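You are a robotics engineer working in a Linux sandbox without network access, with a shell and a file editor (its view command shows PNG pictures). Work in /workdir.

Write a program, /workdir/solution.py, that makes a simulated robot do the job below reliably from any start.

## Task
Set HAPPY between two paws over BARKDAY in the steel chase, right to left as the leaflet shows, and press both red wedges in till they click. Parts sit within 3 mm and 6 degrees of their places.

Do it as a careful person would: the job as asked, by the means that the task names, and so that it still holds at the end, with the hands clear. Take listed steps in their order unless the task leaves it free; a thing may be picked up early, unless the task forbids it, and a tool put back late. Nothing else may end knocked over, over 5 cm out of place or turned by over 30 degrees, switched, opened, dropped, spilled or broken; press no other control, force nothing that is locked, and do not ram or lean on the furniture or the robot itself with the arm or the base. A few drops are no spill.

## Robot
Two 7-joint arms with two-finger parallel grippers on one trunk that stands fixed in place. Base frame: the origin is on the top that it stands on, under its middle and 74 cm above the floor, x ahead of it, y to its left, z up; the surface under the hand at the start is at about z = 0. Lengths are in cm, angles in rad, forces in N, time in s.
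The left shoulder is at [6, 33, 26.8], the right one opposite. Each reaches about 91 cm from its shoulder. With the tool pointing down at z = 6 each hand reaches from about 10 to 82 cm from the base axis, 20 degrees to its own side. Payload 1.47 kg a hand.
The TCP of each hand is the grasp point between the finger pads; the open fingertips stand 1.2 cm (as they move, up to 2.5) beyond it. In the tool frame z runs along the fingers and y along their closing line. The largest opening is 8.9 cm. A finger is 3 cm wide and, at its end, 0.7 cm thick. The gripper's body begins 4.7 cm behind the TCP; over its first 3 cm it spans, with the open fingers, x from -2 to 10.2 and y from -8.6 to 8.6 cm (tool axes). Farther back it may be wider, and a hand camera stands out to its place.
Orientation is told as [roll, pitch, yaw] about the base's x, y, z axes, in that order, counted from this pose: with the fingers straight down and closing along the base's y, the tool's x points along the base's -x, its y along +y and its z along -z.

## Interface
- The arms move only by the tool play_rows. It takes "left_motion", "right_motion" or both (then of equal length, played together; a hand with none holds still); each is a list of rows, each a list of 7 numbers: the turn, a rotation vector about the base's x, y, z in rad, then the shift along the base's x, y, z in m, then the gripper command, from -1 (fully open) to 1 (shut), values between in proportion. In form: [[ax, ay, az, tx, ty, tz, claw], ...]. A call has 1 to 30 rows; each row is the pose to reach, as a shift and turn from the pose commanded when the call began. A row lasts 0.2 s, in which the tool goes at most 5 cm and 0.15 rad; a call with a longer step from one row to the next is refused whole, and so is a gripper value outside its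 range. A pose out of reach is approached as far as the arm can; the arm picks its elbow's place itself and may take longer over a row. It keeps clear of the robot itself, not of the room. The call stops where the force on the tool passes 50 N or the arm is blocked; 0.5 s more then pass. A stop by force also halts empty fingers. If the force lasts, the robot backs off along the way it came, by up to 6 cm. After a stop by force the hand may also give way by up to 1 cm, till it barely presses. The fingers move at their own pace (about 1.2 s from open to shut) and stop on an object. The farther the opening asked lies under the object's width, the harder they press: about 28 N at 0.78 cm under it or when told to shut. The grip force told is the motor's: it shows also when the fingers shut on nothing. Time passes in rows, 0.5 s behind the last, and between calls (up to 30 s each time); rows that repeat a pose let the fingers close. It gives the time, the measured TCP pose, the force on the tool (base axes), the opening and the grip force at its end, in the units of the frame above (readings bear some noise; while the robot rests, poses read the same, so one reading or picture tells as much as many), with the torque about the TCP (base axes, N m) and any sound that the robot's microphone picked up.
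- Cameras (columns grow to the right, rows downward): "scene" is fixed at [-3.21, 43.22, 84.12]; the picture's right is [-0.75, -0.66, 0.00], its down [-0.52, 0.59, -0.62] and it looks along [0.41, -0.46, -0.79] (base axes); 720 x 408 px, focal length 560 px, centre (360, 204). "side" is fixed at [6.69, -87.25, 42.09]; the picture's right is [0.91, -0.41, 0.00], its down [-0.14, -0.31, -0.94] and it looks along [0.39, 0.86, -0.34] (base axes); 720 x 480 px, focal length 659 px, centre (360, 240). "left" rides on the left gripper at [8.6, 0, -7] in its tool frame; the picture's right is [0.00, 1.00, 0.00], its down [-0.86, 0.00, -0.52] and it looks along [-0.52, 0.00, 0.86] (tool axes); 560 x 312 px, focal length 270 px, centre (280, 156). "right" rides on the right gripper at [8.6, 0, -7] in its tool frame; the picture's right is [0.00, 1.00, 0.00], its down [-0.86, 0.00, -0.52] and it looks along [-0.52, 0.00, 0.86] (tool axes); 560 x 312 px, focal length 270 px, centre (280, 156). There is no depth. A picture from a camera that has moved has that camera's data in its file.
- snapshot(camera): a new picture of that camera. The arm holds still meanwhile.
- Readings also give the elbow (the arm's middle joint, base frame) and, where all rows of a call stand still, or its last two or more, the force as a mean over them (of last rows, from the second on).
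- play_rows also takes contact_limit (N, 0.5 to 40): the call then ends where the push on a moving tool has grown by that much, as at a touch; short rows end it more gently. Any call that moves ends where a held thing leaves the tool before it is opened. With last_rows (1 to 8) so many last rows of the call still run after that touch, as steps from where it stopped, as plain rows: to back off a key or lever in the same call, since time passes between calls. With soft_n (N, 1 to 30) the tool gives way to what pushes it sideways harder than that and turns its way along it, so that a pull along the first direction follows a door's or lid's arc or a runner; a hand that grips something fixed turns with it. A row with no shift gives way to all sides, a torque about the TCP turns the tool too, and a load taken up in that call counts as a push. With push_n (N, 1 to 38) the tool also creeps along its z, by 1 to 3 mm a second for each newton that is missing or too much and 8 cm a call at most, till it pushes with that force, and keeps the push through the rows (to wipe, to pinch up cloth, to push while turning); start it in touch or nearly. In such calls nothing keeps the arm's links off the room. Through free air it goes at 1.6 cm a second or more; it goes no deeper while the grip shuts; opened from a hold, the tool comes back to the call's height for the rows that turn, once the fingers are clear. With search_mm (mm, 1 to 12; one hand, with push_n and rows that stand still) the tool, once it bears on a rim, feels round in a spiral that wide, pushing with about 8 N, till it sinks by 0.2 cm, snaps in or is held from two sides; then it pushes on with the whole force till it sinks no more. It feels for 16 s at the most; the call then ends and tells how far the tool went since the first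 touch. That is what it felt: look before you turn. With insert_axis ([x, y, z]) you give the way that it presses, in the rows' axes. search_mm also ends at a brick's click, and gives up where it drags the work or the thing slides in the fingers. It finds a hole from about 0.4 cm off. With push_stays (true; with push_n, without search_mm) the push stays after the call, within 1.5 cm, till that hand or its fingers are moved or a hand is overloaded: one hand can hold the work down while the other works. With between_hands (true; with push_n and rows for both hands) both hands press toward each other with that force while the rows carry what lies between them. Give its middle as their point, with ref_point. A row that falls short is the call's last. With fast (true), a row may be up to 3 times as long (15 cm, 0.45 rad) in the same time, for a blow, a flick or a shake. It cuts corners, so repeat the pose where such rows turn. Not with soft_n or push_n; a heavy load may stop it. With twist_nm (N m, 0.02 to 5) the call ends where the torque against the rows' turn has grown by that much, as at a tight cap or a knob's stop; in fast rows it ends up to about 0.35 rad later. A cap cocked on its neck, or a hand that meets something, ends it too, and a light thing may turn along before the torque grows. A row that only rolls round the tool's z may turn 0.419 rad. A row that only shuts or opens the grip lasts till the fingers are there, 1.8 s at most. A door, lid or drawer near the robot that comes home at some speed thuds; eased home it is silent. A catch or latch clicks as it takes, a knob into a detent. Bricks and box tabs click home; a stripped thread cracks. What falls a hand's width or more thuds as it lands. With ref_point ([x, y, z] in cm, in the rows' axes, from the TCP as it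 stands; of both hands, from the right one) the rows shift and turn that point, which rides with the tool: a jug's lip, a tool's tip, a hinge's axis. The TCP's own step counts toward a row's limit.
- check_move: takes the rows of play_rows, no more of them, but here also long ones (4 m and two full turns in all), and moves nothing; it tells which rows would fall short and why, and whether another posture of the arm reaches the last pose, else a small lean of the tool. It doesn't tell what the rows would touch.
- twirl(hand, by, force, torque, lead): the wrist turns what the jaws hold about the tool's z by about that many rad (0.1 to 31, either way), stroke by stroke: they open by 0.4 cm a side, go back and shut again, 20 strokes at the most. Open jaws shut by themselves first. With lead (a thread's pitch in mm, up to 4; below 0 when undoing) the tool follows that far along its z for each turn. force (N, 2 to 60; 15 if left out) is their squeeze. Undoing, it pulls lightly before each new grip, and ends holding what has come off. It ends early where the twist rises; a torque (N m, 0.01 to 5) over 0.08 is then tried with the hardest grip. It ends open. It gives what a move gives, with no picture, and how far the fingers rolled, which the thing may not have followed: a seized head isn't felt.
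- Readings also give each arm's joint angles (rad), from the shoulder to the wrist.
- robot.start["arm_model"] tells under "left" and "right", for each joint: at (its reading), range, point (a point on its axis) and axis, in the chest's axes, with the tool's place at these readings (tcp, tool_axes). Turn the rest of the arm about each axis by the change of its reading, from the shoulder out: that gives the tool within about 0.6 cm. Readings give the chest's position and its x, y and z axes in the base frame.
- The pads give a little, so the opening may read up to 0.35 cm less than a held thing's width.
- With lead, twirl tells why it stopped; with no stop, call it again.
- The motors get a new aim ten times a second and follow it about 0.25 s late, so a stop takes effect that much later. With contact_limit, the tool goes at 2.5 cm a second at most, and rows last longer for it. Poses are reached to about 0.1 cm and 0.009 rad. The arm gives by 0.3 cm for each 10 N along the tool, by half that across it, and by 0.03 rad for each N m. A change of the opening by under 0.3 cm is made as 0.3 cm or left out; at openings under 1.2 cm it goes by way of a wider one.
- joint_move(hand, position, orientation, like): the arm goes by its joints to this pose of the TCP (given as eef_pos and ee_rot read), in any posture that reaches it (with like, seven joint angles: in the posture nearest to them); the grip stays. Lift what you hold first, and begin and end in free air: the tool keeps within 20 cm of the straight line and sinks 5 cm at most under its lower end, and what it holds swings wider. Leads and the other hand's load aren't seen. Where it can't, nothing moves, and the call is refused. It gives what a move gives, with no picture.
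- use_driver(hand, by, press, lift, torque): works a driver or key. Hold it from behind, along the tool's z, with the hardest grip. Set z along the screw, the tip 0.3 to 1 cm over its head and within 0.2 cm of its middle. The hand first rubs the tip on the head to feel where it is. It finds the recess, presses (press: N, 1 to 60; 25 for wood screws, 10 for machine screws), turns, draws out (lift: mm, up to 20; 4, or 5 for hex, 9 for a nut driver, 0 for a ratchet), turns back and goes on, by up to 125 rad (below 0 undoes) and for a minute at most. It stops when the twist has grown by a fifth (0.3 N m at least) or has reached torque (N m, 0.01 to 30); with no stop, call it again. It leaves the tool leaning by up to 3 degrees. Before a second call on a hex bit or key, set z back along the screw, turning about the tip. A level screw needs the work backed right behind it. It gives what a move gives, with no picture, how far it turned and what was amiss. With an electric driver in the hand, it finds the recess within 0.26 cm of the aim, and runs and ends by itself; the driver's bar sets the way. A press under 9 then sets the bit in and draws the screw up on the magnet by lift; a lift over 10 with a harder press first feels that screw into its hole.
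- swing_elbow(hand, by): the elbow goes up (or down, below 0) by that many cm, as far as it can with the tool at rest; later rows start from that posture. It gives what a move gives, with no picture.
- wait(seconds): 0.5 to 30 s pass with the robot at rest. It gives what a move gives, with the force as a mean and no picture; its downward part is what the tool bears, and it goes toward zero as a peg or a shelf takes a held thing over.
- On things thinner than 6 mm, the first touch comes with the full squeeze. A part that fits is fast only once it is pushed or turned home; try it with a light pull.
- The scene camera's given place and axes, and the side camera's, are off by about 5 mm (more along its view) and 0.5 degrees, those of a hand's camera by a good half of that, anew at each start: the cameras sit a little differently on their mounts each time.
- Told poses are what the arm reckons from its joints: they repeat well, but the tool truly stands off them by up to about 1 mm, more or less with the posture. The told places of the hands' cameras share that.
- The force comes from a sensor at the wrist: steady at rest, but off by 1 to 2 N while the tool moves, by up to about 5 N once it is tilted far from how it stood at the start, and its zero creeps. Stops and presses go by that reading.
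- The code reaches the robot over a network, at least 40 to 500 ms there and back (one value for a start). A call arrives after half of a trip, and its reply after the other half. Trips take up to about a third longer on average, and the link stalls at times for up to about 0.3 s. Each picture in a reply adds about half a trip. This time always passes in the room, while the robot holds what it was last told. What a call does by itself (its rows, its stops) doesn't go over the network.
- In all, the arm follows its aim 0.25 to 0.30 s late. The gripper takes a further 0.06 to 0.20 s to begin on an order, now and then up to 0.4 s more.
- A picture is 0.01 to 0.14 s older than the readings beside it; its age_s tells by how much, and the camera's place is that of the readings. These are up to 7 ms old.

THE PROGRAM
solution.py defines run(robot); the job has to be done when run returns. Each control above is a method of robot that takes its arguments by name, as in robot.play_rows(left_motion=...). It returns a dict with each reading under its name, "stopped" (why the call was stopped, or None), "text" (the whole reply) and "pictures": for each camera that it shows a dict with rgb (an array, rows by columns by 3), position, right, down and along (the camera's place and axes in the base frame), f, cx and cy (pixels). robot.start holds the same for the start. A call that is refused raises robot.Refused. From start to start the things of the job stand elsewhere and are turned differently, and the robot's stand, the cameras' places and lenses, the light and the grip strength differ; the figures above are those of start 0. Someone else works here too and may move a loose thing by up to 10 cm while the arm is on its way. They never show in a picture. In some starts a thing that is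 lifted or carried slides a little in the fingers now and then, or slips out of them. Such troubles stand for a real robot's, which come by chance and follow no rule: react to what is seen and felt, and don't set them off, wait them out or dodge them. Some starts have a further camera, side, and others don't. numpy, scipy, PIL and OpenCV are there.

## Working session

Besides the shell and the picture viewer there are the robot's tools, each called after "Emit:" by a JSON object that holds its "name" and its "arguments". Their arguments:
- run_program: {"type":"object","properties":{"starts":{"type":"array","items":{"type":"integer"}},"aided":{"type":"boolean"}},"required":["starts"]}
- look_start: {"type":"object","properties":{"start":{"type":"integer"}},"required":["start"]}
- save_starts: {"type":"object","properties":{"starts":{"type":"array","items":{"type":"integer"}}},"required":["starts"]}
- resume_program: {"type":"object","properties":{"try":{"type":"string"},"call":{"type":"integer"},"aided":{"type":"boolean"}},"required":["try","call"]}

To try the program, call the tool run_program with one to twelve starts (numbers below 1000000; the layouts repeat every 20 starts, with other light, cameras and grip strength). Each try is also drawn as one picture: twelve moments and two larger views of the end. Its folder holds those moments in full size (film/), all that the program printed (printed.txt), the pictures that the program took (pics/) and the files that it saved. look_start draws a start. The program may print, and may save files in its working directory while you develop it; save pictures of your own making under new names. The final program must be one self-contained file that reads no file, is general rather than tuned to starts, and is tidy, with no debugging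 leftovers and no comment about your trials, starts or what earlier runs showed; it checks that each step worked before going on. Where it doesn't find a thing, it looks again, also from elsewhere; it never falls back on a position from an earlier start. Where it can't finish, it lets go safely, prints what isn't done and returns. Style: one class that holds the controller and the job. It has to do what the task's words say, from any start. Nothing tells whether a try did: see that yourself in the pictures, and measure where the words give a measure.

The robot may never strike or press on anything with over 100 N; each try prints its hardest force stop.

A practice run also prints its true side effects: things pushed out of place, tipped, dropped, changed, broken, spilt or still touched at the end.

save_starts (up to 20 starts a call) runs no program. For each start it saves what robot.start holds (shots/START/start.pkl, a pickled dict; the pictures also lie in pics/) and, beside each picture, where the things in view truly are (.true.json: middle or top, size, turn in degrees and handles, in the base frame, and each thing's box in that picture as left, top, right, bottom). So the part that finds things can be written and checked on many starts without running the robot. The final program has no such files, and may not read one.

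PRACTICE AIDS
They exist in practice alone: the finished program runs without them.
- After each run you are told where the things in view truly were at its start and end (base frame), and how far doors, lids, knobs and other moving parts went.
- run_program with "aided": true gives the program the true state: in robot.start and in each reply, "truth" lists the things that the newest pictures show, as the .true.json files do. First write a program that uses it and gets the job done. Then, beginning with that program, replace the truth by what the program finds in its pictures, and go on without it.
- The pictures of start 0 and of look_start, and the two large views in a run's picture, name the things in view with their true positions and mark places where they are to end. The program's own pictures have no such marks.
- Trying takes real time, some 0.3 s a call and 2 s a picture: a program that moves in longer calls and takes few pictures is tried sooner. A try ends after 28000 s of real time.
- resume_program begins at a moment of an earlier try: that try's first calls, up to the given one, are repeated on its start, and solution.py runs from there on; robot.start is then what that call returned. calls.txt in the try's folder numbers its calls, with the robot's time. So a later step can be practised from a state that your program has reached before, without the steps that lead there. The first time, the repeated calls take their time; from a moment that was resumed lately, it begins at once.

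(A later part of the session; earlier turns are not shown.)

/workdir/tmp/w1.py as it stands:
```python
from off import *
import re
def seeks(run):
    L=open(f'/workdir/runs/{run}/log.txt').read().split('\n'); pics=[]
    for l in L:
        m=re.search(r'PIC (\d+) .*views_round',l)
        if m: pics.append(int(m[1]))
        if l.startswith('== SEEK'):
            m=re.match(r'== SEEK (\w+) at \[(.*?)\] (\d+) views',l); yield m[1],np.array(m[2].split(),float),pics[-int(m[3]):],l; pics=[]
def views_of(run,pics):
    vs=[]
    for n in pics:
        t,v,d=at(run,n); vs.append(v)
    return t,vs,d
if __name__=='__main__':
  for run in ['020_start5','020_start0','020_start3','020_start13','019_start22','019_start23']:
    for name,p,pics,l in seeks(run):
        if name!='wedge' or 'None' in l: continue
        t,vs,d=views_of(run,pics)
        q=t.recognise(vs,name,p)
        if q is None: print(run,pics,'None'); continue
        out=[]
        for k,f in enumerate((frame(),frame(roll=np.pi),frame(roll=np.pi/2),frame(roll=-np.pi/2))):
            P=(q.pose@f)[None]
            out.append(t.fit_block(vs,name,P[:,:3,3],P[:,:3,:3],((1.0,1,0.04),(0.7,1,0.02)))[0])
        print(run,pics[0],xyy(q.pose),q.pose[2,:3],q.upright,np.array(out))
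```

```bash
cd /workdir; sed -n 800,1180p dev/main.py
```

```text
        """Poses along straight legs between polar stops, bent round the column, the wrist kept within its turn."""
        legs = []
        for a, b in zip(stops, stops[1:]):
            leg = np.linspace(a, b, 40)
            line = np.linspace(a[0] * np.exp(1j * a[1]), b[0] * np.exp(1j * b[1]), 40)
            leg[:, 0], leg[:, 1] = np.maximum(np.abs(line), np.minimum(leg[:, 0], NEAREST)), np.angle(line)
            legs.append(leg)
        path = np.vstack(legs)
        step = np.diff(path, axis=0)
        length = np.linalg.norm([step[:, 0], step[:, 1] * path[1:, 0], step[:, 2]], axis=0)
        angle = np.abs(step[:, 1] + step[:, 3]) + np.linalg.norm(step[:, 4:], axis=1)
        rows = np.r_[0, np.cumsum(np.maximum(length / 3, angle / 0.11) + 1e-6)]
        count = int(np.ceil(rows[-1])) + 1
        pace = np.minimum(2, np.minimum(np.arange(count) + 1, count - np.arange(count)))
        marks = np.cumsum(pace) / pace.sum() * rows[-1]
        return [self.unpolar(self.hand, values) for values in zip(*(np.interp(marks, rows, v) for v in path.T))]

    def waypoint(self, pose, lift):
        """A polar stop near a pose: upright, at a height for carrying and well away from both columns."""
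        spot = pose[:2, 3]
        for arm in self.arms.values():
            spot = arm.column + (spot - arm.column) * max(1, NEAREST / np.linalg.norm(spot - arm.column))
        stop = self.polar(self.hand, frame(*spot, max(pose[2, 3], CARRY_HEIGHT) + lift))
        stop[3] = self.polar(self.hand, pose)[3]
        return stop

    def way_to(self, goal):
        """Poses through free air to a goal: direct, or else upright and as low as is clear. None if there is no way."""
        ends, ways = [self.arm.aim, goal], []
        at_ends = self.clearance(self.hand, ends, self.arm.opening, self.load) - 0.1
        for lift in (None, 0, 4, 10, 18):
            via = [] if lift is None else [self.waypoint(pose, lift) for pose in ends]
            poses = self.route([self.polar(self.hand, ends[0]), *via, self.polar(self.hand, goal)])
            ways.append((min(self.clearance(self.hand, poses, self.arm.opening, self.load), at_ends, 1.5), poses))
        for room, poses in sorted(ways, key=lambda way: -way[0]):
            if room >= min(at_ends, 0) and all(self.joints(self.hand, pose) is not None for pose in poses[2:-2:3]):
                reply = self.robot.check_move(**self.motion([*poses[::len(poses) // 29 + 1], goal]))
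                if f"{self.hand} hand would fall short" not in reply:
                    return [*poses, goal]
        return None

    def follow(self, way):
        self.play(way)
        self.settle()
        self.idle = self.force

    def travel(self, goal):
        way = self.way_to(goal)
        if way is None:
            raise RuntimeError("there is no clear way for the hand")
        self.follow(way)

    def feed(self, offset, limit, enough=0.0):
        """Moves gently by offset, easing off where it only rubs. Returns how far short a firm touch left it.

        A touch within enough of the end is taken as firm.
        """
        way = np.array(offset) / np.linalg.norm(offset)
        left = np.linalg.norm(offset)
        for touches in range(5):
            start = self.arm.aim[:3, 3]
            if self.shift(way * left, step=0.2 if abs(way[2]) > 0.5 else 0.1, contact_limit=limit):
                return 0.0
            gone = way @ (self.arm.aim[:3, 3] - start)
            left -= gone
            if left < enough or (touches and gone < 0.06):
                break
            rub = self.push * [1, 1, 0]
            self.shift(np.clip((rub - way * (way @ rub)) / STIFFNESS, -0.2, 0.2))
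        return left

    def relax(self):
        """Gives way to whatever pushes the hand, till it barely touches."""
        for _ in range(6):
            if np.linalg.norm(self.push) < 1.2:
                break
            self.shift(0.7 * self.push / STIFFNESS)
        self.settle()

    def set_opening(self, opening):
        self.arm.opening = opening
        self.play([self.arm.aim])

    def reset_posture(self):
        """Brings the working arm to its rest pose and posture, where the robot allows it."""
        goal = self.rest_pose(self.hand)
        with suppress(self.robot.Refused):
            self.state = self.robot.joint_move(
                hand=self.hand, position=goal[:3, 3].tolist(), orientation=[0.0, 0.0, float(heading(goal))],
                like=self.joints(self.hand, goal, REST_SWING).tolist())
            self.arm.aim = goal

    def park(self):
        self.rise()
        if apart(self.arm.aim, self.rest_pose(self.hand))[0] > 1:
            self.travel(self.rest_pose(self.hand))
        if abs(self.state[f"{self.hand}_joint angles"][2] - REST_SWING) > 0.1:
            self.reset_posture()

    def use(self, hand):
        """Makes a hand the working one; the other rests out of the way."""
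        if hand != self.hand or abs(self.state[f"{hand}_joint angles"][2]) > 1.0:
            self.park()
        self.hand = hand

    def wake(self):
        for hand in SIDE:
            self.hand = hand
            values = self.polar(hand, self.arm.aim)
            self.rise(34)
            self.straight(self.unpolar(hand, [min(values[0], 32), values[1], self.arm.aim[2, 3], *values[3:]]))
        for hand in SIDE:
            self.hand = hand
            self.reset_posture()

    # ------------------------------------------------------------------ looking round

    @staticmethod
    def vantage(point, yaw, distance, pitch=0.31):
        """The pose of a hand whose camera has the point in the middle of what its fingers leave open."""
        ray = np.array([np.sin(0.31), 0, -np.cos(0.31)])
        return frame(*point, yaw, pitch) @ frame(*-(CAMERA_IN_HAND + distance * ray))

    def nearest_hand(self, point):
        return min(SIDE, key=lambda hand: np.linalg.norm(point[:2] - self.arms[hand].column))

    def view_of(self, point, yaws, distance, pitches=(0.31, 0.0)):
        """A picture of a point by the working hand, from the first of the yaws that it can take."""
        for farther, yaw, pitch in product((0, 6, 12), yaws, pitches):
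            pose = self.vantage(point, yaw, distance + farther, pitch)
            way = self.possible(self.hand, [pose], self.arm.opening + 2, self.load, 1.0) and self.way_to(pose)
            if way:
                self.follow(way)
                view = self.look()
                self.map_table([view])
                return view
        return None

    def views_round(self, point):
        """Close pictures of a point from four sides and from above, with both hands if one cannot take them."""
        views, slanted = [], (-0.35, -0.1)
        for hand in sorted(SIDE, key=lambda hand: abs(self.polar(hand, frame(*point))[0] - 33)):
            self.use(hand)
            self.set_opening(FULL_OPENING)
            rounds = [(0.8, slanted), (2.35, slanted), (3.1, (0.31, 0.0)), (3.9, slanted), (5.5, slanted)]
            if self.polar(hand, self.arm.aim)[3] > np.pi:
                rounds.reverse()
            for twist, pitches in rounds:
                yaw = self.polar(hand, frame(*point))[1] + twist
                views += filter(None, [self.view_of(point, (yaw, yaw + 0.35, yaw - 0.35), 19, pitches)])
            if len(views) >= len(rounds):
                break
        return views

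    def broadside(self, pose):
        """Yaws of the working hand that lay a pose's x axis across the picture, or nearly; the best first."""
        twist = self.polar(self.hand, self.arm.aim)[3]
        sides = sorted((np.pi / 2, -np.pi / 2), key=lambda k: abs(self.polar(self.hand, pose @ frame(yaw=k))[3] - twist))
        return [heading(pose) + side + skew for skew in (0, 0.4, -0.4, 0.9, -0.9) for side in sides]

    def survey(self, fewest):
        """Finds the chase and the two cases from above, with more views for as long as one is missing."""
        views = self.overview = []
        for x, y in ((28, 13), (30, 26), (38, 8), (22, 4)):
            for hand in sorted(SIDE, key=lambda hand: hand != self.hand):
                self.use(hand)
                self.set_opening(FULL_OPENING)
                for yaw in (0, -0.7 * SIDE[hand], 0.7 * SIDE[hand]):
                    pose = frame(x, y * SIDE[hand], 38, yaw, 0.35)
                    way = self.possible(hand, [pose], FULL_OPENING) and self.way_to(pose)
                    if way:
                        self.follow(way)
                        break
                views.append(self.look())
            chase = self.match_chase(views, frame(*MAP_CENTRE), MAP_HALF)
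            self.cases = self.match_cases(views)
            if chase.score > 0.7 and len(self.cases) == 2 and len(views) >= fewest:
                break
        if chase.score < 0.5:
            raise RuntimeError("the chase is not to be seen")
        self.chase = chase.pose
        self.mat_seen[:] = False
        self.map_table(views)

    def calibrate(self):
        """Finds how the working hand's camera really sits, from views of the chase from all round."""
        self.set_opening(4.0)
        shots = []
        start = self.polar(self.hand, self.chase)[1]
        rounds = [(0.6, 24, 0), (1.6, 17, 5), (2.6, 26, 0), (3.7, 17, 5), (4.7, 24, 0), (5.7, 17, 5)]
        if self.polar(self.hand, self.arm.aim)[3] > np.pi:
            rounds.reverse()
        for twist, distance, along in rounds:
            side = -np.sign(np.cos(start + twist - heading(self.chase)))
            point = apply(self.chase, [along * side, 0, CHASE_TOP])
            view = self.view_of(point, [start + twist + k for k in (0, 0.3, -0.3)], distance)
            pose = view and self.spot_chase(view, self.chase, ROUGHLY_LEVEL)
            if pose is not None:
                shots.append((view, pose))
                self.chase = frame(*pose[:2, 3], yaw=heading(pose))
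        if not self.solve_mount(shots):
            raise RuntimeError(f"the views of the {self.hand} camera do not agree")

    def solve_mount(self, shots):
        """Fits the camera's mount and one pose of the chase to all the shots; False if they disagree."""
        if len(shots) < 4:
            return False
        spread = np.array([0.3, 0.3, 0.3, 0.01, 0.01, 0.01])
        base, values = self.chase, np.zeros(9)
        poses = [pose for _, pose in shots]

        def chase(values):
            return base @ frame(values[6], values[7], yaw=values[8])

        def errors(values):
            mount, pose = frame(*values[:6]), chase(values)
            return np.concatenate([0.5 * self.misfit(view, pose, found, view.told @ mount)
                                   for (view, _), found in zip(shots, edges)] + [values[:6] / spread])

        for _ in range(3):
            edges = [[self.find_edges(view, pose, outline, 1.5) for outline in self.chase_outline]
                     for (view, _), pose in zip(shots, poses)]
            values = least_squares(errors, values, x_scale=np.r_[spread, 0.3, 0.3, 0.01], max_nfev=60).x
            for view, _ in shots:
                view.pose = view.told @ frame(*values[:6])
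            poses = [chase(values)] * len(shots)
        poses = [self.fit_chase(view, chase(values)) for view, _ in shots]
        if any(pose is None or apart(pose, chase(values))[0] > 0.12 for pose in poses):
            return False
        self.mounts[self.hand], self.chase = frame(*values[:6]), chase(values)
        return True

    def read_case(self, case):
        """The pieces in a case, row by row, from as many views as it takes to see all of it."""
        self.use(self.nearest_hand(case[:3, 3]))
        corners = apply(case, [[x, y, POCKET_FLOOR + TYPE_HEIGHT] for x in np.linspace(-9.8, 9.8, 7)
                               for y in (-4.4, 4.4)])
        hidden, pieces = np.ones(len(corners), bool), []
        for _ in range(3):
            view = self.view_of(corners[hidden].mean(axis=0), self.broadside(case), 24)
            if view is None:
                break
            yaws = np.radians([side + k for side in (0, 180) for k in (-4, 0, 4)])
            found = self.read(view, case @ frame(z=POCKET_FLOOR), CASE_HALF, yaws)
            pieces += [new for new in found if all(apart(new.pose, piece.pose)[0] > 1.5 for piece in pieces)]
            pixels = self.project(view, corners).astype(np.float32)[None]
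            hidden &= cv2.remap(view.layers["open"], pixels, None, cv2.INTER_LINEAR)[0] < 1
            if not hidden.any():
                break
        # Faces that look alike upside down stand the way that the others in their case do.
        ahead = sum((piece.pose[:3, 0] for piece in pieces if piece.name not in ALIKE_UPSIDE_DOWN), 0.1 * case[:3, 0])
        for piece in pieces:
            if piece.name in ALIKE_UPSIDE_DOWN and piece.pose[:3, 0] @ ahead < 0:
                piece.pose = piece.pose @ frame(yaw=np.pi)
        local = np.linalg.inv(case)
        return sorted(pieces, key=lambda piece: ((local @ piece.pose)[1, 3] < 0, (local @ piece.pose)[0, 3]))

    def take_stock(self):
        """Reads the cases and the chase anew. The piece last handled may lie askew, so it is left to the hunt."""
        stood, self.stock = [piece for piece in self.stock if self.on_mat(piece)], []
        order = sorted(range(len(self.cases)), key=lambda k: self.nearest_hand(self.cases[k][:3, 3]) != self.hand)
        found = {k: self.read_case(self.cases[k]) for k in order}
        self.stock = [piece for k in sorted(found) for piece in found[k]]
        if self.handled.name:
            self.proof_read()
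        self.stock = stood + [piece for piece in self.stock if piece.name != self.handled.name
                              or np.linalg.norm((piece.pose - self.handled.pose)[:2, 3]) > 3]

    @staticmethod
    def on_mat(piece):
        return piece.upright and piece.pose[2, 3] < 1.5

    def missing(self):
        """The sorts of which fewer are in stock than are still needed; the one last handled first."""
        needed = Counter(slot.name for slot in self.slots if slot.seen is None)
        short = needed - Counter(piece.name for piece in self.stock)
        return sorted(short, key=lambda name: name != self.handled.name)

    def hunt(self, name):
        """Looks closely where the last piece was handled, then wherever the survey showed the right colour."""
        last = np.r_[self.handled.pose[:2, 3], 2.0]
        places = self.haunts(self.overview, name, MAP_CENTRE, MAP_HALF)
        by_case = np.maximum(2.5 - self.gap_to(self.case_boxes(), places), 0)
        cost = np.linalg.norm(places - last, axis=1) + 12 * by_case + 3 * self.terrain[self.cells(places)]
        places = np.vstack([last, places[np.argsort(cost)]])
        for _ in range(9):
            piece = self.recognise(self.views_round(places[0]), name, places[0])
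            if piece:
                return piece
            places = places[np.abs(places - places[0]).max(axis=1) > 5]
            if not len(places):
                break
        raise RuntimeError(f"the {name} is not to be found")

    def find_chase(self, skip=0):
        """Looks the chase up again with the working hand, from farther away each time."""
        for distance in (26, 36, 42):
            view = self.view_of(self.chase[:3, 3], self.broadside(self.chase)[skip:], distance)
            pose = view and self.spot_chase(view, self.chase)
            if pose is not None:
                self.chase = pose
                return view
        raise RuntimeError("the chase is not to be found")

    def in_place(self, slot, pose):
        """Whether a piece stands in its slot: down in the channel, square, and up against its neighbour."""
        local = np.linalg.inv(self.chase @ slot.place) @ pose
        return abs(local[0, 3]) < 0.28 and abs(local[1, 3]) < 0.22 and abs(heading(local)) < 0.09

    def proof_read(self):
        """Reads what stands in the chase. Returns whether all that was set is still in its place."""
        filled = [slot for slot in self.slots if slot.seen is not None]
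        for slot in filled:
            slot.seen = slot.seen if slot.locked else None
        for skip in range(3):
            view, spare = self.find_chase(skip), []
            for piece in self.read(view, self.chase @ frame(z=CHANNEL_FLOOR), (CHANNEL_END, 3), (0, np.pi)):
                poses = [piece.pose] + [piece.pose @ frame(yaw=np.pi)] * (piece.name in ALIKE_UPSIDE_DOWN)
                places = [(slot, pose) for slot in self.slots for pose in poses
                          if slot.name == piece.name and self.in_place(slot, pose)]
                for slot, pose in places:
                    slot.seen = np.linalg.inv(self.chase) @ pose
                if not places:
                    spare.append(piece)
            if not spare and all(slot.seen is not None for slot in filled):
                return True
        taken = [self.chase @ slot.seen for slot in self.slots if slot.seen is not None]
        self.stock[:0] = [piece for piece in spare if piece.name != self.handled.name
                          and all(apart(piece.pose, pose)[0] > 1 for pose in taken)]
        return all(slot.seen is not None for slot in filled)

    def check_lines(self):
        if not self.proof_read():
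            raise RuntimeError("the lines are not as they were set")

    # ------------------------------------------------------------------ planning

    def setting_grip(self, piece, flip):
        """The hand's pose in the frame of a piece that it sets: flush with its leading side, well off its foot."""
        return frame(piece.half[0] - FINGER_HALF_WIDTH - 0.15, 0, GRIP_ABOVE_FOOT + FINGERTIP - piece.half[2], flip)

    @staticmethod
    def above(pose, height=CARRY_HEIGHT):
        return frame(z=max(height - pose[2, 3], 2.5)) @ pose

    def outlook(self, slot, grip):
        """The pose over a slot, moved along the line till the camera sees the marks at the near end."""
        local = self.above(slot.place @ grip)
        side = -np.sign(local[0, 0])
        local[0, 3] = side * max(side * local[0, 3], 3.0)
        return self.chase @ local

    @staticmethod
    def approach(hand, pose):
        """Which hand comes at a piece, and roughly how it is turned: what has failed is not tried first again."""
        return hand, round(heading(pose) * 4 / np.pi) % 8

    def can_take(self, hand, piece, grip, width):
        """Whether a hand can reach round a piece, and shut on it without catching another."""
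        pose = piece.pose @ grip
        pads = product(np.linspace(-1, 1, 11) * FINGER_HALF_WIDTH, (-width / 2, width / 2), np.arange(0, 3, 0.3))
        return (self.gap_to(self.known_pieces(piece), apply(pose @ frame(z=-FINGERTIP), list(pads))).min() > 0.3
                and self.clearance(hand, [pose], width, piece) > 0
                and self.possible(hand, [pose, self.above(pose)], width + PLAY, piece))

    def can_set(self, hand, piece, slot, grip):
        seat = self.chase @ frame(-0.1) @ slot.place @ grip
        return self.possible(hand, [seat, frame(*-0.5 * self.chase[:3, 0]) @ seat, self.outlook(slot, grip)],
                             DEPTH + PLAY, piece)

    def plan_setting(self, piece, slot):
        """The best hand and grip that take a piece straight to its slot, or None."""
        def cost(plan):
            ends = np.array([self.polar(plan.hand, pose @ plan.grip) for pose in (piece.pose, self.chase @ slot.place)])
            strain = np.maximum(np.abs(ends[:, 3] - np.pi) - 2.4, 0).sum()
            return (ends[:, 0].max() / 8 + np.ptp(ends[:, 3]) + 3 * strain + (plan.hand != self.hand)
                    + 4 * self.tried[plan.approach])

        grips = [self.setting_grip(piece, flip) for flip in (0, np.pi)]
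        plans = [Record(hand=hand, approach=self.approach(hand, piece.pose @ grip), piece=piece, grip=grip,
                        width=DEPTH, goal=None) for hand in SIDE for grip in grips]
```

```bash
cd /workdir; sed -n 1180,1540p dev/main.py; cat dev/dbg.py; cat dev/drop.py
```

```text
                        width=DEPTH, goal=None) for hand in SIDE for grip in grips]
        for plan in sorted(plans, key=cost):
            if self.can_take(plan.hand, piece, plan.grip, DEPTH) and self.can_set(plan.hand, piece, slot, plan.grip):
                return plan
        return None

    def free_spots(self, piece):
        """Places on the bare mat that have room all round and lie well away from the robot; the best first."""
        spots = np.array([(x, y, 1.0) for x in range(15, 56) for y in range(-54, 55)])
        room, headroom = (cv2.distanceTransform(np.uint8(free), cv2.DIST_L2, 5)[self.cells(spots)]
                          for free in (self.mat_seen, self.terrain < 13))
        room = np.minimum(room, self.gap_to(self.solids(piece), spots))
        radius = np.min([np.linalg.norm(spots[:, :2] - arm.column, axis=1) for arm in self.arms.values()], axis=0)
        to_chase, to_piece, to_post = (np.linalg.norm(spots - pose[:3, 3], axis=1)
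                                       for pose in (self.chase, piece.pose, frame()))
        ease = 5 * np.minimum(room, 7) + 4 * np.minimum(headroom, 19) + 2 * np.minimum(to_post, 25)
        chosen = []
        for k in np.argsort(to_chase + 0.3 * to_piece - ease):
            if room[k] > 3.5 and radius[k] > NEAREST and all(np.linalg.norm(spots[k, :2] - s) > 3.5 for s in chosen):
                chosen.append(spots[k, :2])
        return chosen[:20]

    def landing(self, piece, grip, face):
        """The pose over the origin in which a held piece is let go: face up (1), aside (0), down (-1) or as it lay.

        Where the hand cannot lean far enough, the piece is left tipped a little and falls the rest of the way.
        """
        slack = 0.12 if piece.name == WEDGE else 0.33
        ups = [piece.pose[2, :3]] if face is None else [up for up in (*np.eye(3), *-np.eye(3)) if up[2] == face]
        for level in sorted((-np.arctan2(x, z) for x, y, z in ups @ grip[:3, :3] if abs(y) < 0.5), key=abs):
            lean = level + np.clip(np.clip(level, -0.53, 0.75) - level, -slack, slack)
            pose = frame(pitch=lean)
            pose[:3, :3] = pose[:3, :3] @ grip[:3, :3].T
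            pose[2, 3] = np.abs(pose[2, :3]) @ piece.half
            if lean < 1 and apply(pose @ grip, self.hand_points(DEPTH))[:, 2].min() > 0.15:
                return pose
        return None

    def holds(self, piece, face):
        """The ways to take a piece as it lies and to leave it with its face as given, the plainest first.

        The fingers shut on two of its sides; where the face does not matter, also on its edges.
        """
        hands = sorted(SIDE, key=lambda hand: self.polar(hand, piece.pose)[0])
        sides = [sign * piece.pose[:3, k] for k in (1, 0, 2) for sign in (1, -1) if abs(piece.pose[2, k]) < 0.6]
        start = np.arctan2(sides[0][1], sides[0][0])
        lines = sides + [frame(yaw=start + k * np.pi / 6)[:3, 0] for k in range(12) if face is None]
        squares = [frame(*piece.pose[:3, 3], np.arctan2(-x, y), roll=np.arcsin(z)) for x, y, z in lines]
        ways = [(self.approach(hand, square), hand, lean, np.linalg.inv(piece.pose) @ square)
                for lean, square, hand in product(LEANS, squares, hands)]
        for approach, hand, lean, square in sorted(ways, key=lambda way: self.tried[way[0]]):
            width = 2 * np.abs(square[:3, 1]) @ piece.half
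            for depth, shift in product((0.3, 0, -0.3, -0.5), (0, 0.3, -0.3, 0.7, -0.7, 1.1, -1.1)):
                grip = square @ frame(pitch=lean) @ frame(shift, 0, FINGERTIP - depth)
                landing = self.landing(piece, grip, face)
                if landing is not None and self.can_take(hand, piece, grip, width):
                    yield Record(hand=hand, approach=approach, piece=piece, grip=grip, width=width, landing=landing)
                    break

    def goals(self, piece, plans):
        """The plans with each of their goals on the mat that the hand can reach, the best spots first."""
        for spot, spin, plan in product(self.free_spots(piece) if plans else [], SPINS, plans):
            plan.goal = frame(*spot, yaw=heading(piece.pose @ plan.grip) + spin) @ plan.landing
            pose = plan.goal @ plan.grip
            if self.possible(plan.hand, [pose, self.above(pose)], plan.width + PLAY, piece, 0.1):
                yield plan

    def stood(self, piece, goal):
        """The piece as it comes to stand on the mat when it is let go at a goal."""
        return self.piece(piece.name, frame(*goal[:2, 3], piece.half[2], heading(goal)))

    def plan_relay(self, piece, slot):
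        """A way to stand a piece on the mat so that it can be set from there, or else to turn it toward that."""
        for plan in self.goals(piece, list(islice(self.holds(piece, 1), 8))):
            stock, self.stock = self.stock, self.others(piece)
            settable = self.plan_setting(self.stood(piece, plan.goal), slot)
            self.stock = stock
            if settable:
                return plan
        for face in (None,) if piece.upright else (0, -1, None):
            for plan in self.goals(piece, list(islice(self.holds(piece, face), 8))):
                if apart(plan.goal, piece.pose)[0] > 4:
                    return plan
        return None

    def others(self, piece):
        return [other for other in self.stock if other is not piece]

    def plan(self, slot, stray):
        """How to take the piece for a slot: straight there if a grip allows. A stray goes to the mat first."""
        for piece in [stray] if stray else self.stock:
            if piece.name == slot.name:
                plan = (not stray and self.plan_setting(piece, slot)) or self.plan_relay(piece, slot)
                if plan:
                    return plan
        raise RuntimeError(f"no {slot.name} lies where the fingers can take it")

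    # ------------------------------------------------------------------ handling a piece

    def holding(self):
        return self.opening > 1

    def check_load(self):
        piece = self.load
        if abs(self.opening - piece.width) > 0.3:
            piece.width, piece.upright = self.opening, False
            raise RuntimeError(f"the {piece.name} has slipped in the fingers")

    def fetch(self, slot, stray=None):
        """Picks up a piece for a slot, by the first plan that has a clear way to it. Returns that plan."""
        for _ in range(4):
            plan = self.plan(slot, stray)
            self.tried[plan.approach] += 1
            self.use(plan.hand)
            self.arm.opening = plan.width + PLAY
            way = self.way_to(self.above(plan.piece.pose @ plan.grip))
            if way:
                self.follow(way)
                self.pick(plan)
                return plan
        raise RuntimeError(f"there is no clear way to the {slot.name}")

    def pick(self, plan):
        piece = plan.piece
        self.stock, self.handled, self.overview = self.others(piece), piece, []
        if piece.upright:
            seen = self.spot(self.look(), piece, piece.pose)
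            if seen is None:
                raise RuntimeError(f"the {piece.name} is not where it was")
            piece.pose = seen
        self.straight(frame(z=2.2) @ piece.pose @ plan.grip, step=1.5)
        if self.feed([0, 0, -2.2], 5) > 0.15:
            raise RuntimeError(f"the fingers met something over the {piece.name}")
        self.set_opening(0)
        if not self.holding() or (piece.upright and abs(self.opening - plan.width) > 0.35):
            raise RuntimeError(f"the fingers did not shut on the {piece.name}")
        self.load, piece.grip, piece.width = piece, plan.grip, self.opening
        if not piece.upright and self.feed([0, 0, 1.5], 6) > 0.5:
            self.release()
            raise RuntimeError(f"the {piece.name} is stuck")
        self.straight(self.above(self.arm.aim), step=1.2)
        self.check_load()

    def release(self):
        piece, self.load = self.load, None
        piece.pose = self.arm.aim @ np.linalg.inv(piece.grip)
        self.set_opening(piece.width + PLAY)
        self.straight(self.above(self.arm.aim), step=1.5)
        self.settle()

    def put_down(self, goal):
        """Leaves the held piece on the mat. One that was not upright has to be looked at again."""
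        piece = self.load
        self.travel(self.above(goal @ piece.grip))
        self.check_load()
        self.straight(frame(z=3.5) @ goal @ piece.grip)
        if self.feed([0, 0, -3.9], 3, enough=3.9) > 1.7:
            self.mat_seen[self.cells(goal[None, :3, 3])] = False
            raise RuntimeError("the spot on the mat is not free")
        self.release()
        piece.pose = goal
        if piece.upright:
            self.stock.insert(0, self.stood(piece, goal))

    def put_aside(self):
        """Leaves the held piece on the nearest free spot that its grip allows."""
        piece = self.load
        piece.pose = self.arm.aim @ np.linalg.inv(piece.grip)
        for face in (1, 0, -1, None):
            plan = Record(hand=self.hand, grip=piece.grip, width=piece.width,
                          landing=self.landing(piece, piece.grip, face))
            if plan.landing is not None and next(self.goals(piece, [plan]), None):
                self.put_down(plan.goal)
                return
        raise RuntimeError("there is no free spot on the mat")

    def insert(self, slot):
        """Lowers the held piece into the channel, tight against its neighbour, and lets go."""
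        piece = self.load
        self.travel(self.outlook(slot, piece.grip))
        view = self.look()
        self.check_load()
        pose = self.fit_chase(view, self.chase)
        if pose is None or apart(pose, self.chase)[0] > 1:
            raise RuntimeError("the chase is not where it was")
        self.chase = pose

        along, gap = self.chase[:3, 0], 0.5
        seat = self.chase @ frame(-gap) @ slot.place @ piece.grip
        self.straight(frame(z=3.2) @ seat, step=1.2)
        self.check_load()
        if slot.name == WEDGE:
            # It fills all the room that is left, so it is brought up to the line before it goes down.
            self.feed([0, 0, -1.8], 4, enough=1.8)
            self.feed(along * (gap + 0.5), 3, enough=gap + 0.5)
            self.shift(-0.12 * along)
        self.sink(seat[2, 3])
        if slot.name != WEDGE:
            self.shift([0, 0, 0.06])
            self.feed(along * (gap + 0.8), 4, enough=0.92)
        self.check_load()
        self.release()

    def confirm(self, slot):
        """Checks that the piece just set stands in its slot; a wedge is checked together with both lines."""
        if slot.name == WEDGE:
            slot.seen = slot.place
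            return
        seen = self.spot(self.look(), slot, self.chase @ slot.place)
        if seen is None or not self.in_place(slot, seen):
            raise RuntimeError(f"the {slot.name} is not seen in its place")
        slot.seen = np.linalg.inv(self.chase) @ seen

    def sink(self, height):
        """Lowers the held piece till the hand is at the height of its seat, feeling for the channel if it catches."""
        def lower(limit):
            return self.feed([0, 0, height - 0.4 - self.arm.aim[2, 3]], limit, enough=0.75) - 0.4

        high = lower(6)
        if not -0.35 < high < 1.8:
            raise RuntimeError(f"the {self.load.name} does not find the floor of the channel")
        if high > 0.45 and lower(12) > 0.45:
            self.play([self.arm.aim] * 2, push_n=9, search_mm=4)
        self.relax()

    def press(self, slot):
        """Presses straight down, step by step, till the wedge clicks or the force is at its limit."""
        for _ in range(24):
            push = self.push
            if push[2] > PRESS_LIMIT or (slot.locked and push[2] > 10):
                break
            self.shift([*np.clip(0.7 * push[:2] / STIFFNESS, -0.1, 0.1), -0.15 if push[2] < 25 else -0.1])

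    def lock(self, slot):
        """Presses a wedge down with the shut fingertips till it clicks. One that does not is taken out again."""
        top = CHANNEL_FLOOR + WEDGE_HEIGHT + FINGERTIP
        options = [(hand, frame(slot.place[0, 3] - back, slot.place[1, 3], top, yaw))
                   for back, yaws in ((0.25, (np.pi / 2, -np.pi / 2)), (1.1, (0, np.pi)))
                   for hand in sorted(SIDE, key=lambda hand: hand != self.hand) for yaw in yaws]
        for hand, local in options:
            if self.possible(hand, [self.chase @ frame(z=0.4) @ local, self.above(self.chase @ local)], 0):
                break
        else:
            raise RuntimeError("a wedge is out of reach")
        self.use(hand)
        for _ in range(2):
            self.check_lines()
            self.arm.opening = 0
            self.travel(self.above(self.chase @ local))
            self.straight(frame(z=1.2) @ self.chase @ local)
            self.feed([0, 0, -1.6], 3, enough=1.6)
            self.press(slot)
            self.rise()
            self.set_opening(4.0)
            if slot.locked:
                return
        wedge, slot.seen = self.piece(WEDGE, self.chase @ slot.seen, upright=False), None
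        self.put_down(self.fetch(slot, wedge).goal)
        raise RuntimeError("a wedge did not click")

    # ------------------------------------------------------------------ the job

    def round_up(self):
        """Finds the pieces that have strayed and stands them face up on the mat."""
        for rounds in range(8):
            names = self.missing()
            if not names:
                if rounds and self.handled.name:
                    self.check_lines()
                return
            piece = self.hunt(names[0])
            self.stock.insert(0, piece)
            if piece.name in names and not self.on_mat(piece):
                slot = next(slot for slot in self.open_slots() if slot.name == piece.name)
                self.put_down(self.fetch(slot, piece).goal)
        raise RuntimeError("a piece will not stand face up")

    def fill(self, slot):
        """Brings a piece to a slot, by way of the mat if no single grip will do."""
        slot.locked = False
        for _ in range(3):
            plan = self.fetch(slot)
            if plan.goal is None:
                self.insert(slot)
                self.confirm(slot)
                self.tried.clear()
                return
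            self.put_down(plan.goal)
        raise RuntimeError(f"no grip takes the {slot.name} to its place")

    def open_slots(self):
        return [slot for slot in self.slots if slot.seen is None or (slot.name == WEDGE and not slot.locked)]

    def free_hand(self):
        """Gets the working hand clear of the robot's own parts, empty, and clear of the table."""
        if "would meet" in self.state["text"]:
            self.shift([0.7, 0, 0])
        if self.load and not self.holding():
            self.load.pose, self.load = self.measured(), None
        if not self.load and self.arm.opening == 0:
            self.set_opening(min(max(self.opening, DEPTH) + PLAY, FULL_OPENING))
        self.rise()
        if self.load:
            self.find_chase()
            self.put_aside()

    def get_bearings(self, setbacks):
        self.survey(min(2 + 2 * setbacks, 8))
        for hand in sorted(SIDE, key=lambda hand: hand != self.hand):
            if hand not in self.mounts:
                self.use(hand)
                self.calibrate()
        self.take_stock()

    def compose(self, setbacks):
        """Takes stock, sets and locks whatever is still open, and checks the result."""
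        self.free_hand()
        self.get_bearings(setbacks)
        self.round_up()
        for slot in self.slots:
            if slot.seen is None:
                self.fill(slot)
            if slot.name == WEDGE and not slot.locked:
                self.lock(slot)
        self.check_lines()

    def withdraw(self):
        """Lowers anything that is still held till it stands on something, lets go and parks the arm."""
        if self.load and self.holding():
            drop = self.arm.aim[2, 3]
            self.feed([0, 0, -drop], 3, enough=drop)
            self.release()
        self.park()

    def succeeds(self, step, *arguments):
        try:
            step(*arguments)
        except (RuntimeError, ValueError, self.robot.Refused) as trouble:
            print(f"Setback: {trouble}")
            return False
        return True

    def work(self):
        self.succeeds(self.wake)
        setbacks, fewest = 0, len(self.slots)
        while not self.succeeds(self.compose, setbacks):
            setbacks = 1 if len(self.open_slots()) < fewest else setbacks + 1
            fewest = min(fewest, len(self.open_slots()))
            if setbacks == PATIENCE:
                self.succeeds(self.free_hand)
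                break
        self.succeeds(self.withdraw)
        for slot in self.open_slots():
            print(f"Not done: the {slot.name} in line {1 if slot.place[1, 3] > 0 else 2}")


def run(robot):
    Typesetter(robot).work()


import pickle, sys, traceback, time
np.set_printoptions(precision=2, suppress=True, linewidth=200)
_log = open("log.txt", "w")
def _say(*a):
    print(*a, file=_log, flush=True)
def _xyy(p): return np.r_[p[:3, 3], np.degrees(heading(p))]
class _Spy:
    def __init__(s, robot):
        s.r, s.start, s.Refused, s.n, s.k, s.t, s.prev = robot, robot.start, robot.Refused, 0, 0, None, {}
    def __getattr__(s, name):
        def call(**kw):
            o = getattr(s.r, name)(**kw); s.k += 1; t = s.t; h = t.hand
            who = [f.name for f in traceback.extract_stack()[:-1] if f.name in vars(Typesetter) and f.name not in ("play", "work", "look", "succeeds", "follow", "shift", "straight")]
            who = ">".join(who[-3:])
            if name == "snapshot":
                s.n += 1; c = kw["camera"]
                keep = {k: getattr(t, k) for k in ("mounts", "chase", "cases", "stock", "slots", "load", "mat_seen", "terrain", "handled")}
                pickle.dump({"pic": dict(o["pictures"][c]), "truth": o.get("truth"), "hand": c, "who": who, "self": keep,
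                             "last": {k: v for k, v in t.state.items() if k not in ("pictures", "arm_model", "truth")}}, open(f"{s.n:03d}.pkl", "wb"))
                _say(f"#{s.k} PIC {s.n:03d} {c} {who}")
            elif name == "check_move":
                if "short" in o["text"]: _say(f"#{s.k} CHECK {who}", len(list(kw.values())[0]), o["text"][-230:])
            else:
                extra = [l[:150] for l in o["text"].split("\n") if not l.startswith(("left_", "right_", "chest", "time")) and "joints allow" not in l and "row's line" not in l]
                _say(f"#{s.k} {o['time']} {h[0]} {who}", np.array(o[h + "_eef_pos"]), np.array(o[h + "_ee_rot"]), "F", o[h + "_ft_force"], "op", o[h + "_opening"],
                     "j3", round(o[h + "_joint angles"][2], 1), "TOUCH" if "row's line" in o["text"] else "", *extra)
            return o
        return call
def _wrap(name):
    f = getattr(Typesetter, name)
    def g(self, *a, **k):
        if name == "pick":
            q = a[0]; lean = lambda p: np.round(self.polar(q.hand, p @ q.grip)[[0, 3, 4, 5]], 2)
            _say("== PLAN", q.piece.name, q.approach, "from", _xyy(q.piece.pose), "up", q.piece.pose[2, :3], lean(q.piece.pose), "goal", *([None] if q.goal is None else [_xyy(q.goal), "up", q.goal[2, :3], lean(q.goal)]))
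        out = f(self, *a, **k)
        if name == "recognise": _say("== SEEK", a[1], "at", a[2], len(a[0]), "views ->", out and (out.name, round(float(out.score), 2), _xyy(out.pose), "up", out.pose[2, :3], out.upright))
        if name == "spot": _say("   spot", None if out is None else _xyy(np.linalg.inv(a[2]) @ out))
        if name == "read": _say("   read", " ".join(f"{p.name}:{p.score:.2f}/{p.fit:.2f}" for p in out))
        if name == "proof_read": _say("   proof", out, [None if x.seen is None else (round(float(x.seen[0, 3] - x.place[0, 3]), 2), round(float(x.seen[1, 3] - x.place[1, 3]), 2)) for x in self.slots])
        if name == "fit_chase": _say("   chase", None if out is None else _xyy(np.linalg.inv(a[1]) @ out))
        if name == "feed": _say("   feed left", round(out, 2))
        if name == "survey": _say("   survey", _xyy(self.chase), [_xyy(c) for c in self.cases])
        if name == "solve_mount": _say("   mount", out, self.mounts.get(self.hand, np.eye(4))[:3, 3])
        return out
    setattr(Typesetter, name, g)
for _n in ("pick", "recognise", "spot", "fit_chase", "feed", "read", "proof_read", "survey", "solve_mount"):
    _wrap(_n)
_print = print
def print(*a, **k):
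    _print(*a, **k)
    if "file" not in k: _print("!!", *a, file=_log, flush=True)
def run(robot):
    spy = _Spy(robot); t = Typesetter(spy); spy.t = t
    try:
        t.work()
    except Exception:
        _say(traceback.format_exc()); print("ENDED:", traceback.format_exc().split("\n")[-2][:200], "| open", len(t.open_slots()))
        for c in (t.hand, "scene", "side"):
            try: t.look(c)
            except Exception: pass

ATTEMPTS = 22
_travel = Typesetter.travel
def _dropping(self, goal):
    if not hasattr(self, "rng"):
        self.rng = np.random.default_rng(int(self.robot.start["left_eef_pos"][0] * 100))
        self.drops = {int(self.rng.integers(1, 6)), int(self.rng.integers(6, 10)), int(self.rng.integers(10, 14)), int(self.rng.integers(14, 16))}
    k = [s is self.slot for s in self.slots].index(True) if self.slot else None
    if sys._getframe(1).f_code.co_name == "insert" and k in self.drops:
        self.drops.remove(k)
        way = self.way_to(goal)
        n = int(self.rng.integers(min(5, len(way) - 1), len(way)))
        if n > 5: self.play(way[:n - 5])
        rows = self.motion(way[max(n - 5, 0):n + 1])
        for r in list(rows.values())[0][-3:]: r[6] = 0.0
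        self.state = self.robot.play_rows(**rows)
        self.arm.aim = self.measured() if self.state["stopped"] else way[n]
        self.set_opening(4.4); self.set_opening(0)
        raise RuntimeError(f"TEST DROP of {self.load.name} at {np.round(self.arm.aim[:2, 3])}")
    _travel(self, goal)
Typesetter.travel = _dropping
```

```bash
cd /workdir; cat tmp/g5.py; export PYTHONPATH=dev:tmp:$PYTHONPATH; timeout 500 python tmp/g5.py 2>&1 | tail -40
```

```text
from w1 import *
import re
for run in [][:0] and ['019_start22','019_start23','019_start24','019_start28','019_start32','019_start33','020_start0','020_start3','020_start5','020_start12','020_start13','020_start17']:
    n=int(re.search(r'PIC (\d+) .*pick',open(f'runs/{run}/log.txt').read())[1])
    t,v,d=at(run,n); t.map_table([]); out=[]
    for k,slot in enumerate(t.slots):
        opts=''.join(str(int(t.can_set(h,None,slot,t.setting_grip(slot,f)))) for h in SIDE for f in (0,np.pi))
        if k==0: slot.seen=slot.place; continue
        try:
            q=t.plan(slot,None); t.stock=t.others(q.piece); slot.seen=slot.place
            out.append(f"{slot.name}[{opts}]"+('' if q.goal is None else '*'))
        except RuntimeError as e:
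            out.append(f'{slot.name}[{opts}]FAIL'); slot.seen=slot.place
    print(run,' '.join(out),flush=True)
cases=load('tmp/cases.pkl')
for k in (20,22,19,32,75,27,0):
    run,name,p,pics=cases[k]; t,vs,d=views_of(run,pics); t.map_table([]); q=t.recognise(vs,name,p); t.stock.insert(0,q)
    slot=next(s for s in t.open_slots() if s.name==name); t0=time.time()
    try:
        pl=t.plan(slot,q); H=q.pose@pl.grip
        print(k,name,xyy(q.pose),q.pose[2,:3],'->',pl.approach,'w %.2f'%pl.width,t.polar(pl.hand,H),'goal',xyy(pl.goal),pl.goal[2,:3],'%.0fs'%(time.time()-t0))
    except RuntimeError as e: print(k,name,xyy(q.pose),q.pose[2,:3],e,'%.0fs'%(time.time()-t0))
20 R [ 30.99 -17.83   1.   176.96] [ 1. -0.  0.] -> ('right', 6) w 2.33 [29.24  0.55  3.15  4.11  0.   -0.   -0.  ] goal [ 20.    -2.     1.   176.96] [ 1.  0. -0.] 1s
22 K [ 17.58 -16.69   2.21  89.96] [ 0.04 -0.69 -0.72] -> ('left', 2) w 3.43 [50.32 -1.34  4.36  3.   -0.    0.   -0.  ] goal [21.   -2.    1.75 89.96] [ 0.04 -0.69 -0.72] 3s
19 R [ 18.16 -17.4    1.98 -90.  ] [ 0.  0. -1.] -> ('right', 6) w 2.00 [20.41  0.93  4.64  3.71  0.   -0.38 -0.  ] goal [20.   -2.    1.57 30.14] [ 0.   -0.95 -0.32] 1s
32 P [  34.4   -12.65    2.17 -101.55] [ 0.   -0.28 -0.96] -> ('left', 4) w 1.90 [53.74 -1.01  4.32  3.99  0.    0.    0.  ] goal [ 19.   -14.     1.57 -99.61] [ 0.   -0.95 -0.32] 1s
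75 wedge [ 26.8   -9.72   3.5  -46.01] [ 0.49  0.55 -0.67] -> ('right', 3) w 1.40 [32.57  0.86  6.07  1.83  0.52  0.18  0.  ] goal [  29.    -18.      1.38 -115.79] [ 0.    0.99 -0.12] 1s
27 D [ 28.86 -26.16   3.49 -80.53] [-0.01  0.77  0.64] -> ('right', 4) w 2.10 [23.89  0.29  5.94  3.02 -0.01  0.   -0.  ] goal [ 29.    -5.     1.51 -80.36] [0.   0.32 0.95] 0s
0 A [ 36.29 -12.04   2.53 -15.62] [-0.01  0.67  0.74] -> ('right', 6) w 2.20 [36.88  0.6   4.68  3.84 -0.01 -0.   -0.  ] goal [ 32.   -27.     1.4  -15.34] [0.   0.21 0.98] 0s
```

```bash
cd /workdir; cat dev/main.py dev/dbg.py > solution.py; python -m py_compile solution.py && echo ok; cat dev/sum.sh; cat dev/off.py; cat tmp/w1.py
```

```text
ok
#!/bin/bash
# usage: sum.sh run
for d in /workdir/runs/$1_start*; do echo "== $(basename $d): plans $(grep -c '== PLAN' $d/log.txt) relays $(grep '== PLAN' $d/log.txt | grep -vc 'goal None') searches $(grep -c 'first touch' $d/log.txt) snaps $(grep -c 'heard.*snap' $d/log.txt)"; grep -n '^!!\|heard' $d/log.txt | grep -v 'heard.*snap' | cut -c1-200 | head -${2:-6}; done
"""offline helpers: fake robot + views from saved pkl"""
import sys,pickle,glob,time; sys.path.insert(0,'/workdir/dev')
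import numpy as np, main
from main import *
from truth import things
from PIL import Image
np.set_printoptions(precision=2,suppress=True,linewidth=190)
def load(f): return pickle.load(open(f,'rb'))
def setter(i): return Typesetter(Record(start=load(f'/workdir/shots/{i%20}/start.pkl')))
def view(t,f):
    d=load(f) if isinstance(f,str) else f; t.state=d['last']; t.hand=d['hand'] if d['hand'] in SIDE else t.hand; return t.develop(d['hand'],d['pic'])
def xyy(p): return np.r_[p[:3,3],np.degrees(heading(p))]
def chase_truth(i):
    ch=[x for x in things(i%20) if 'chase' in x['name']][0]; return frame(*ch['centre'][:2],0,np.radians(ch['yaw']))
def overlay(t,v,rgb,items,s=1):
    im=cv2.resize(np.clip(rgb*1.3,0,255).astype(np.uint8),None,fx=s,fy=s,interpolation=cv2.INTER_CUBIC)
    for pose,ols in items:
        for o in ols:
            for u in t.project(v,apply(pose,o.points)):
                if np.abs(u).max()<2000: cv2.circle(im,tuple(np.round((u+.5)*s-.5).astype(int).tolist()),0,(255,255,0),-1)
    return im
def sheet(ims,cols,out='/workdir/tmp/a.png'):
    h=max(i.shape[0] for i in ims); w=max(i.shape[1] for i in ims); M=np.zeros((h*((len(ims)+cols-1)//cols),w*cols,3),np.uint8)
    for k,i in enumerate(ims): M[k//cols*h:k//cols*h+i.shape[0],k%cols*w:k%cols*w+i.shape[1]]=i
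    Image.fromarray(M).save(out)
import copy
def restore(t,d):
    for k,v in d['self'].items(): setattr(t,k,copy.deepcopy(v))
    t.state=d['last']; t.hand=d['hand'] if d['hand'] in SIDE else t.hand
    for h in SIDE: t.arms[h].aim=t.measured(h); t.arms[h].opening=t.state[h+'_opening']
def at(run,n):
    d=load(f'/workdir/runs/{run}/{n:03d}.pkl'); t=setter(int(run.split('start')[1])); restore(t,d); return t,view(t,d),d
from off import *
import re
def seeks(run):
    L=open(f'/workdir/runs/{run}/log.txt').read().split('\n'); pics=[]
    for l in L:
        m=re.search(r'PIC (\d+) .*views_round',l)
        if m: pics.append(int(m[1]))
        if l.startswith('== SEEK'):
            m=re.match(r'== SEEK (\w+) at \[(.*?)\] (\d+) views',l); yield m[1],np.array(m[2].split(),float),pics[-int(m[3]):],l; pics=[]
def views_of(run,pics):
    vs=[]
    for n in pics:
        t,v,d=at(run,n); vs.append(v)
    return t,vs,d
if __name__=='__main__':
  for run in ['020_start5','020_start0','020_start3','020_start13','019_start22','019_start23']:
    for name,p,pics,l in seeks(run):
        if name!='wedge' or 'None' in l: continue
        t,vs,d=views_of(run,pics)
        q=t.recognise(vs,name,p)
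        if q is None: print(run,pics,'None'); continue
        out=[]
        for k,f in enumerate((frame(),frame(roll=np.pi),frame(roll=np.pi/2),frame(roll=-np.pi/2))):
            P=(q.pose@f)[None]
            out.append(t.fit_block(vs,name,P[:,:3,3],P[:,:3,:3],((1.0,1,0.04),(0.7,1,0.02)))[0])
        print(run,pics[0],xyy(q.pose),q.pose[2,:3],q.upright,np.array(out))
```

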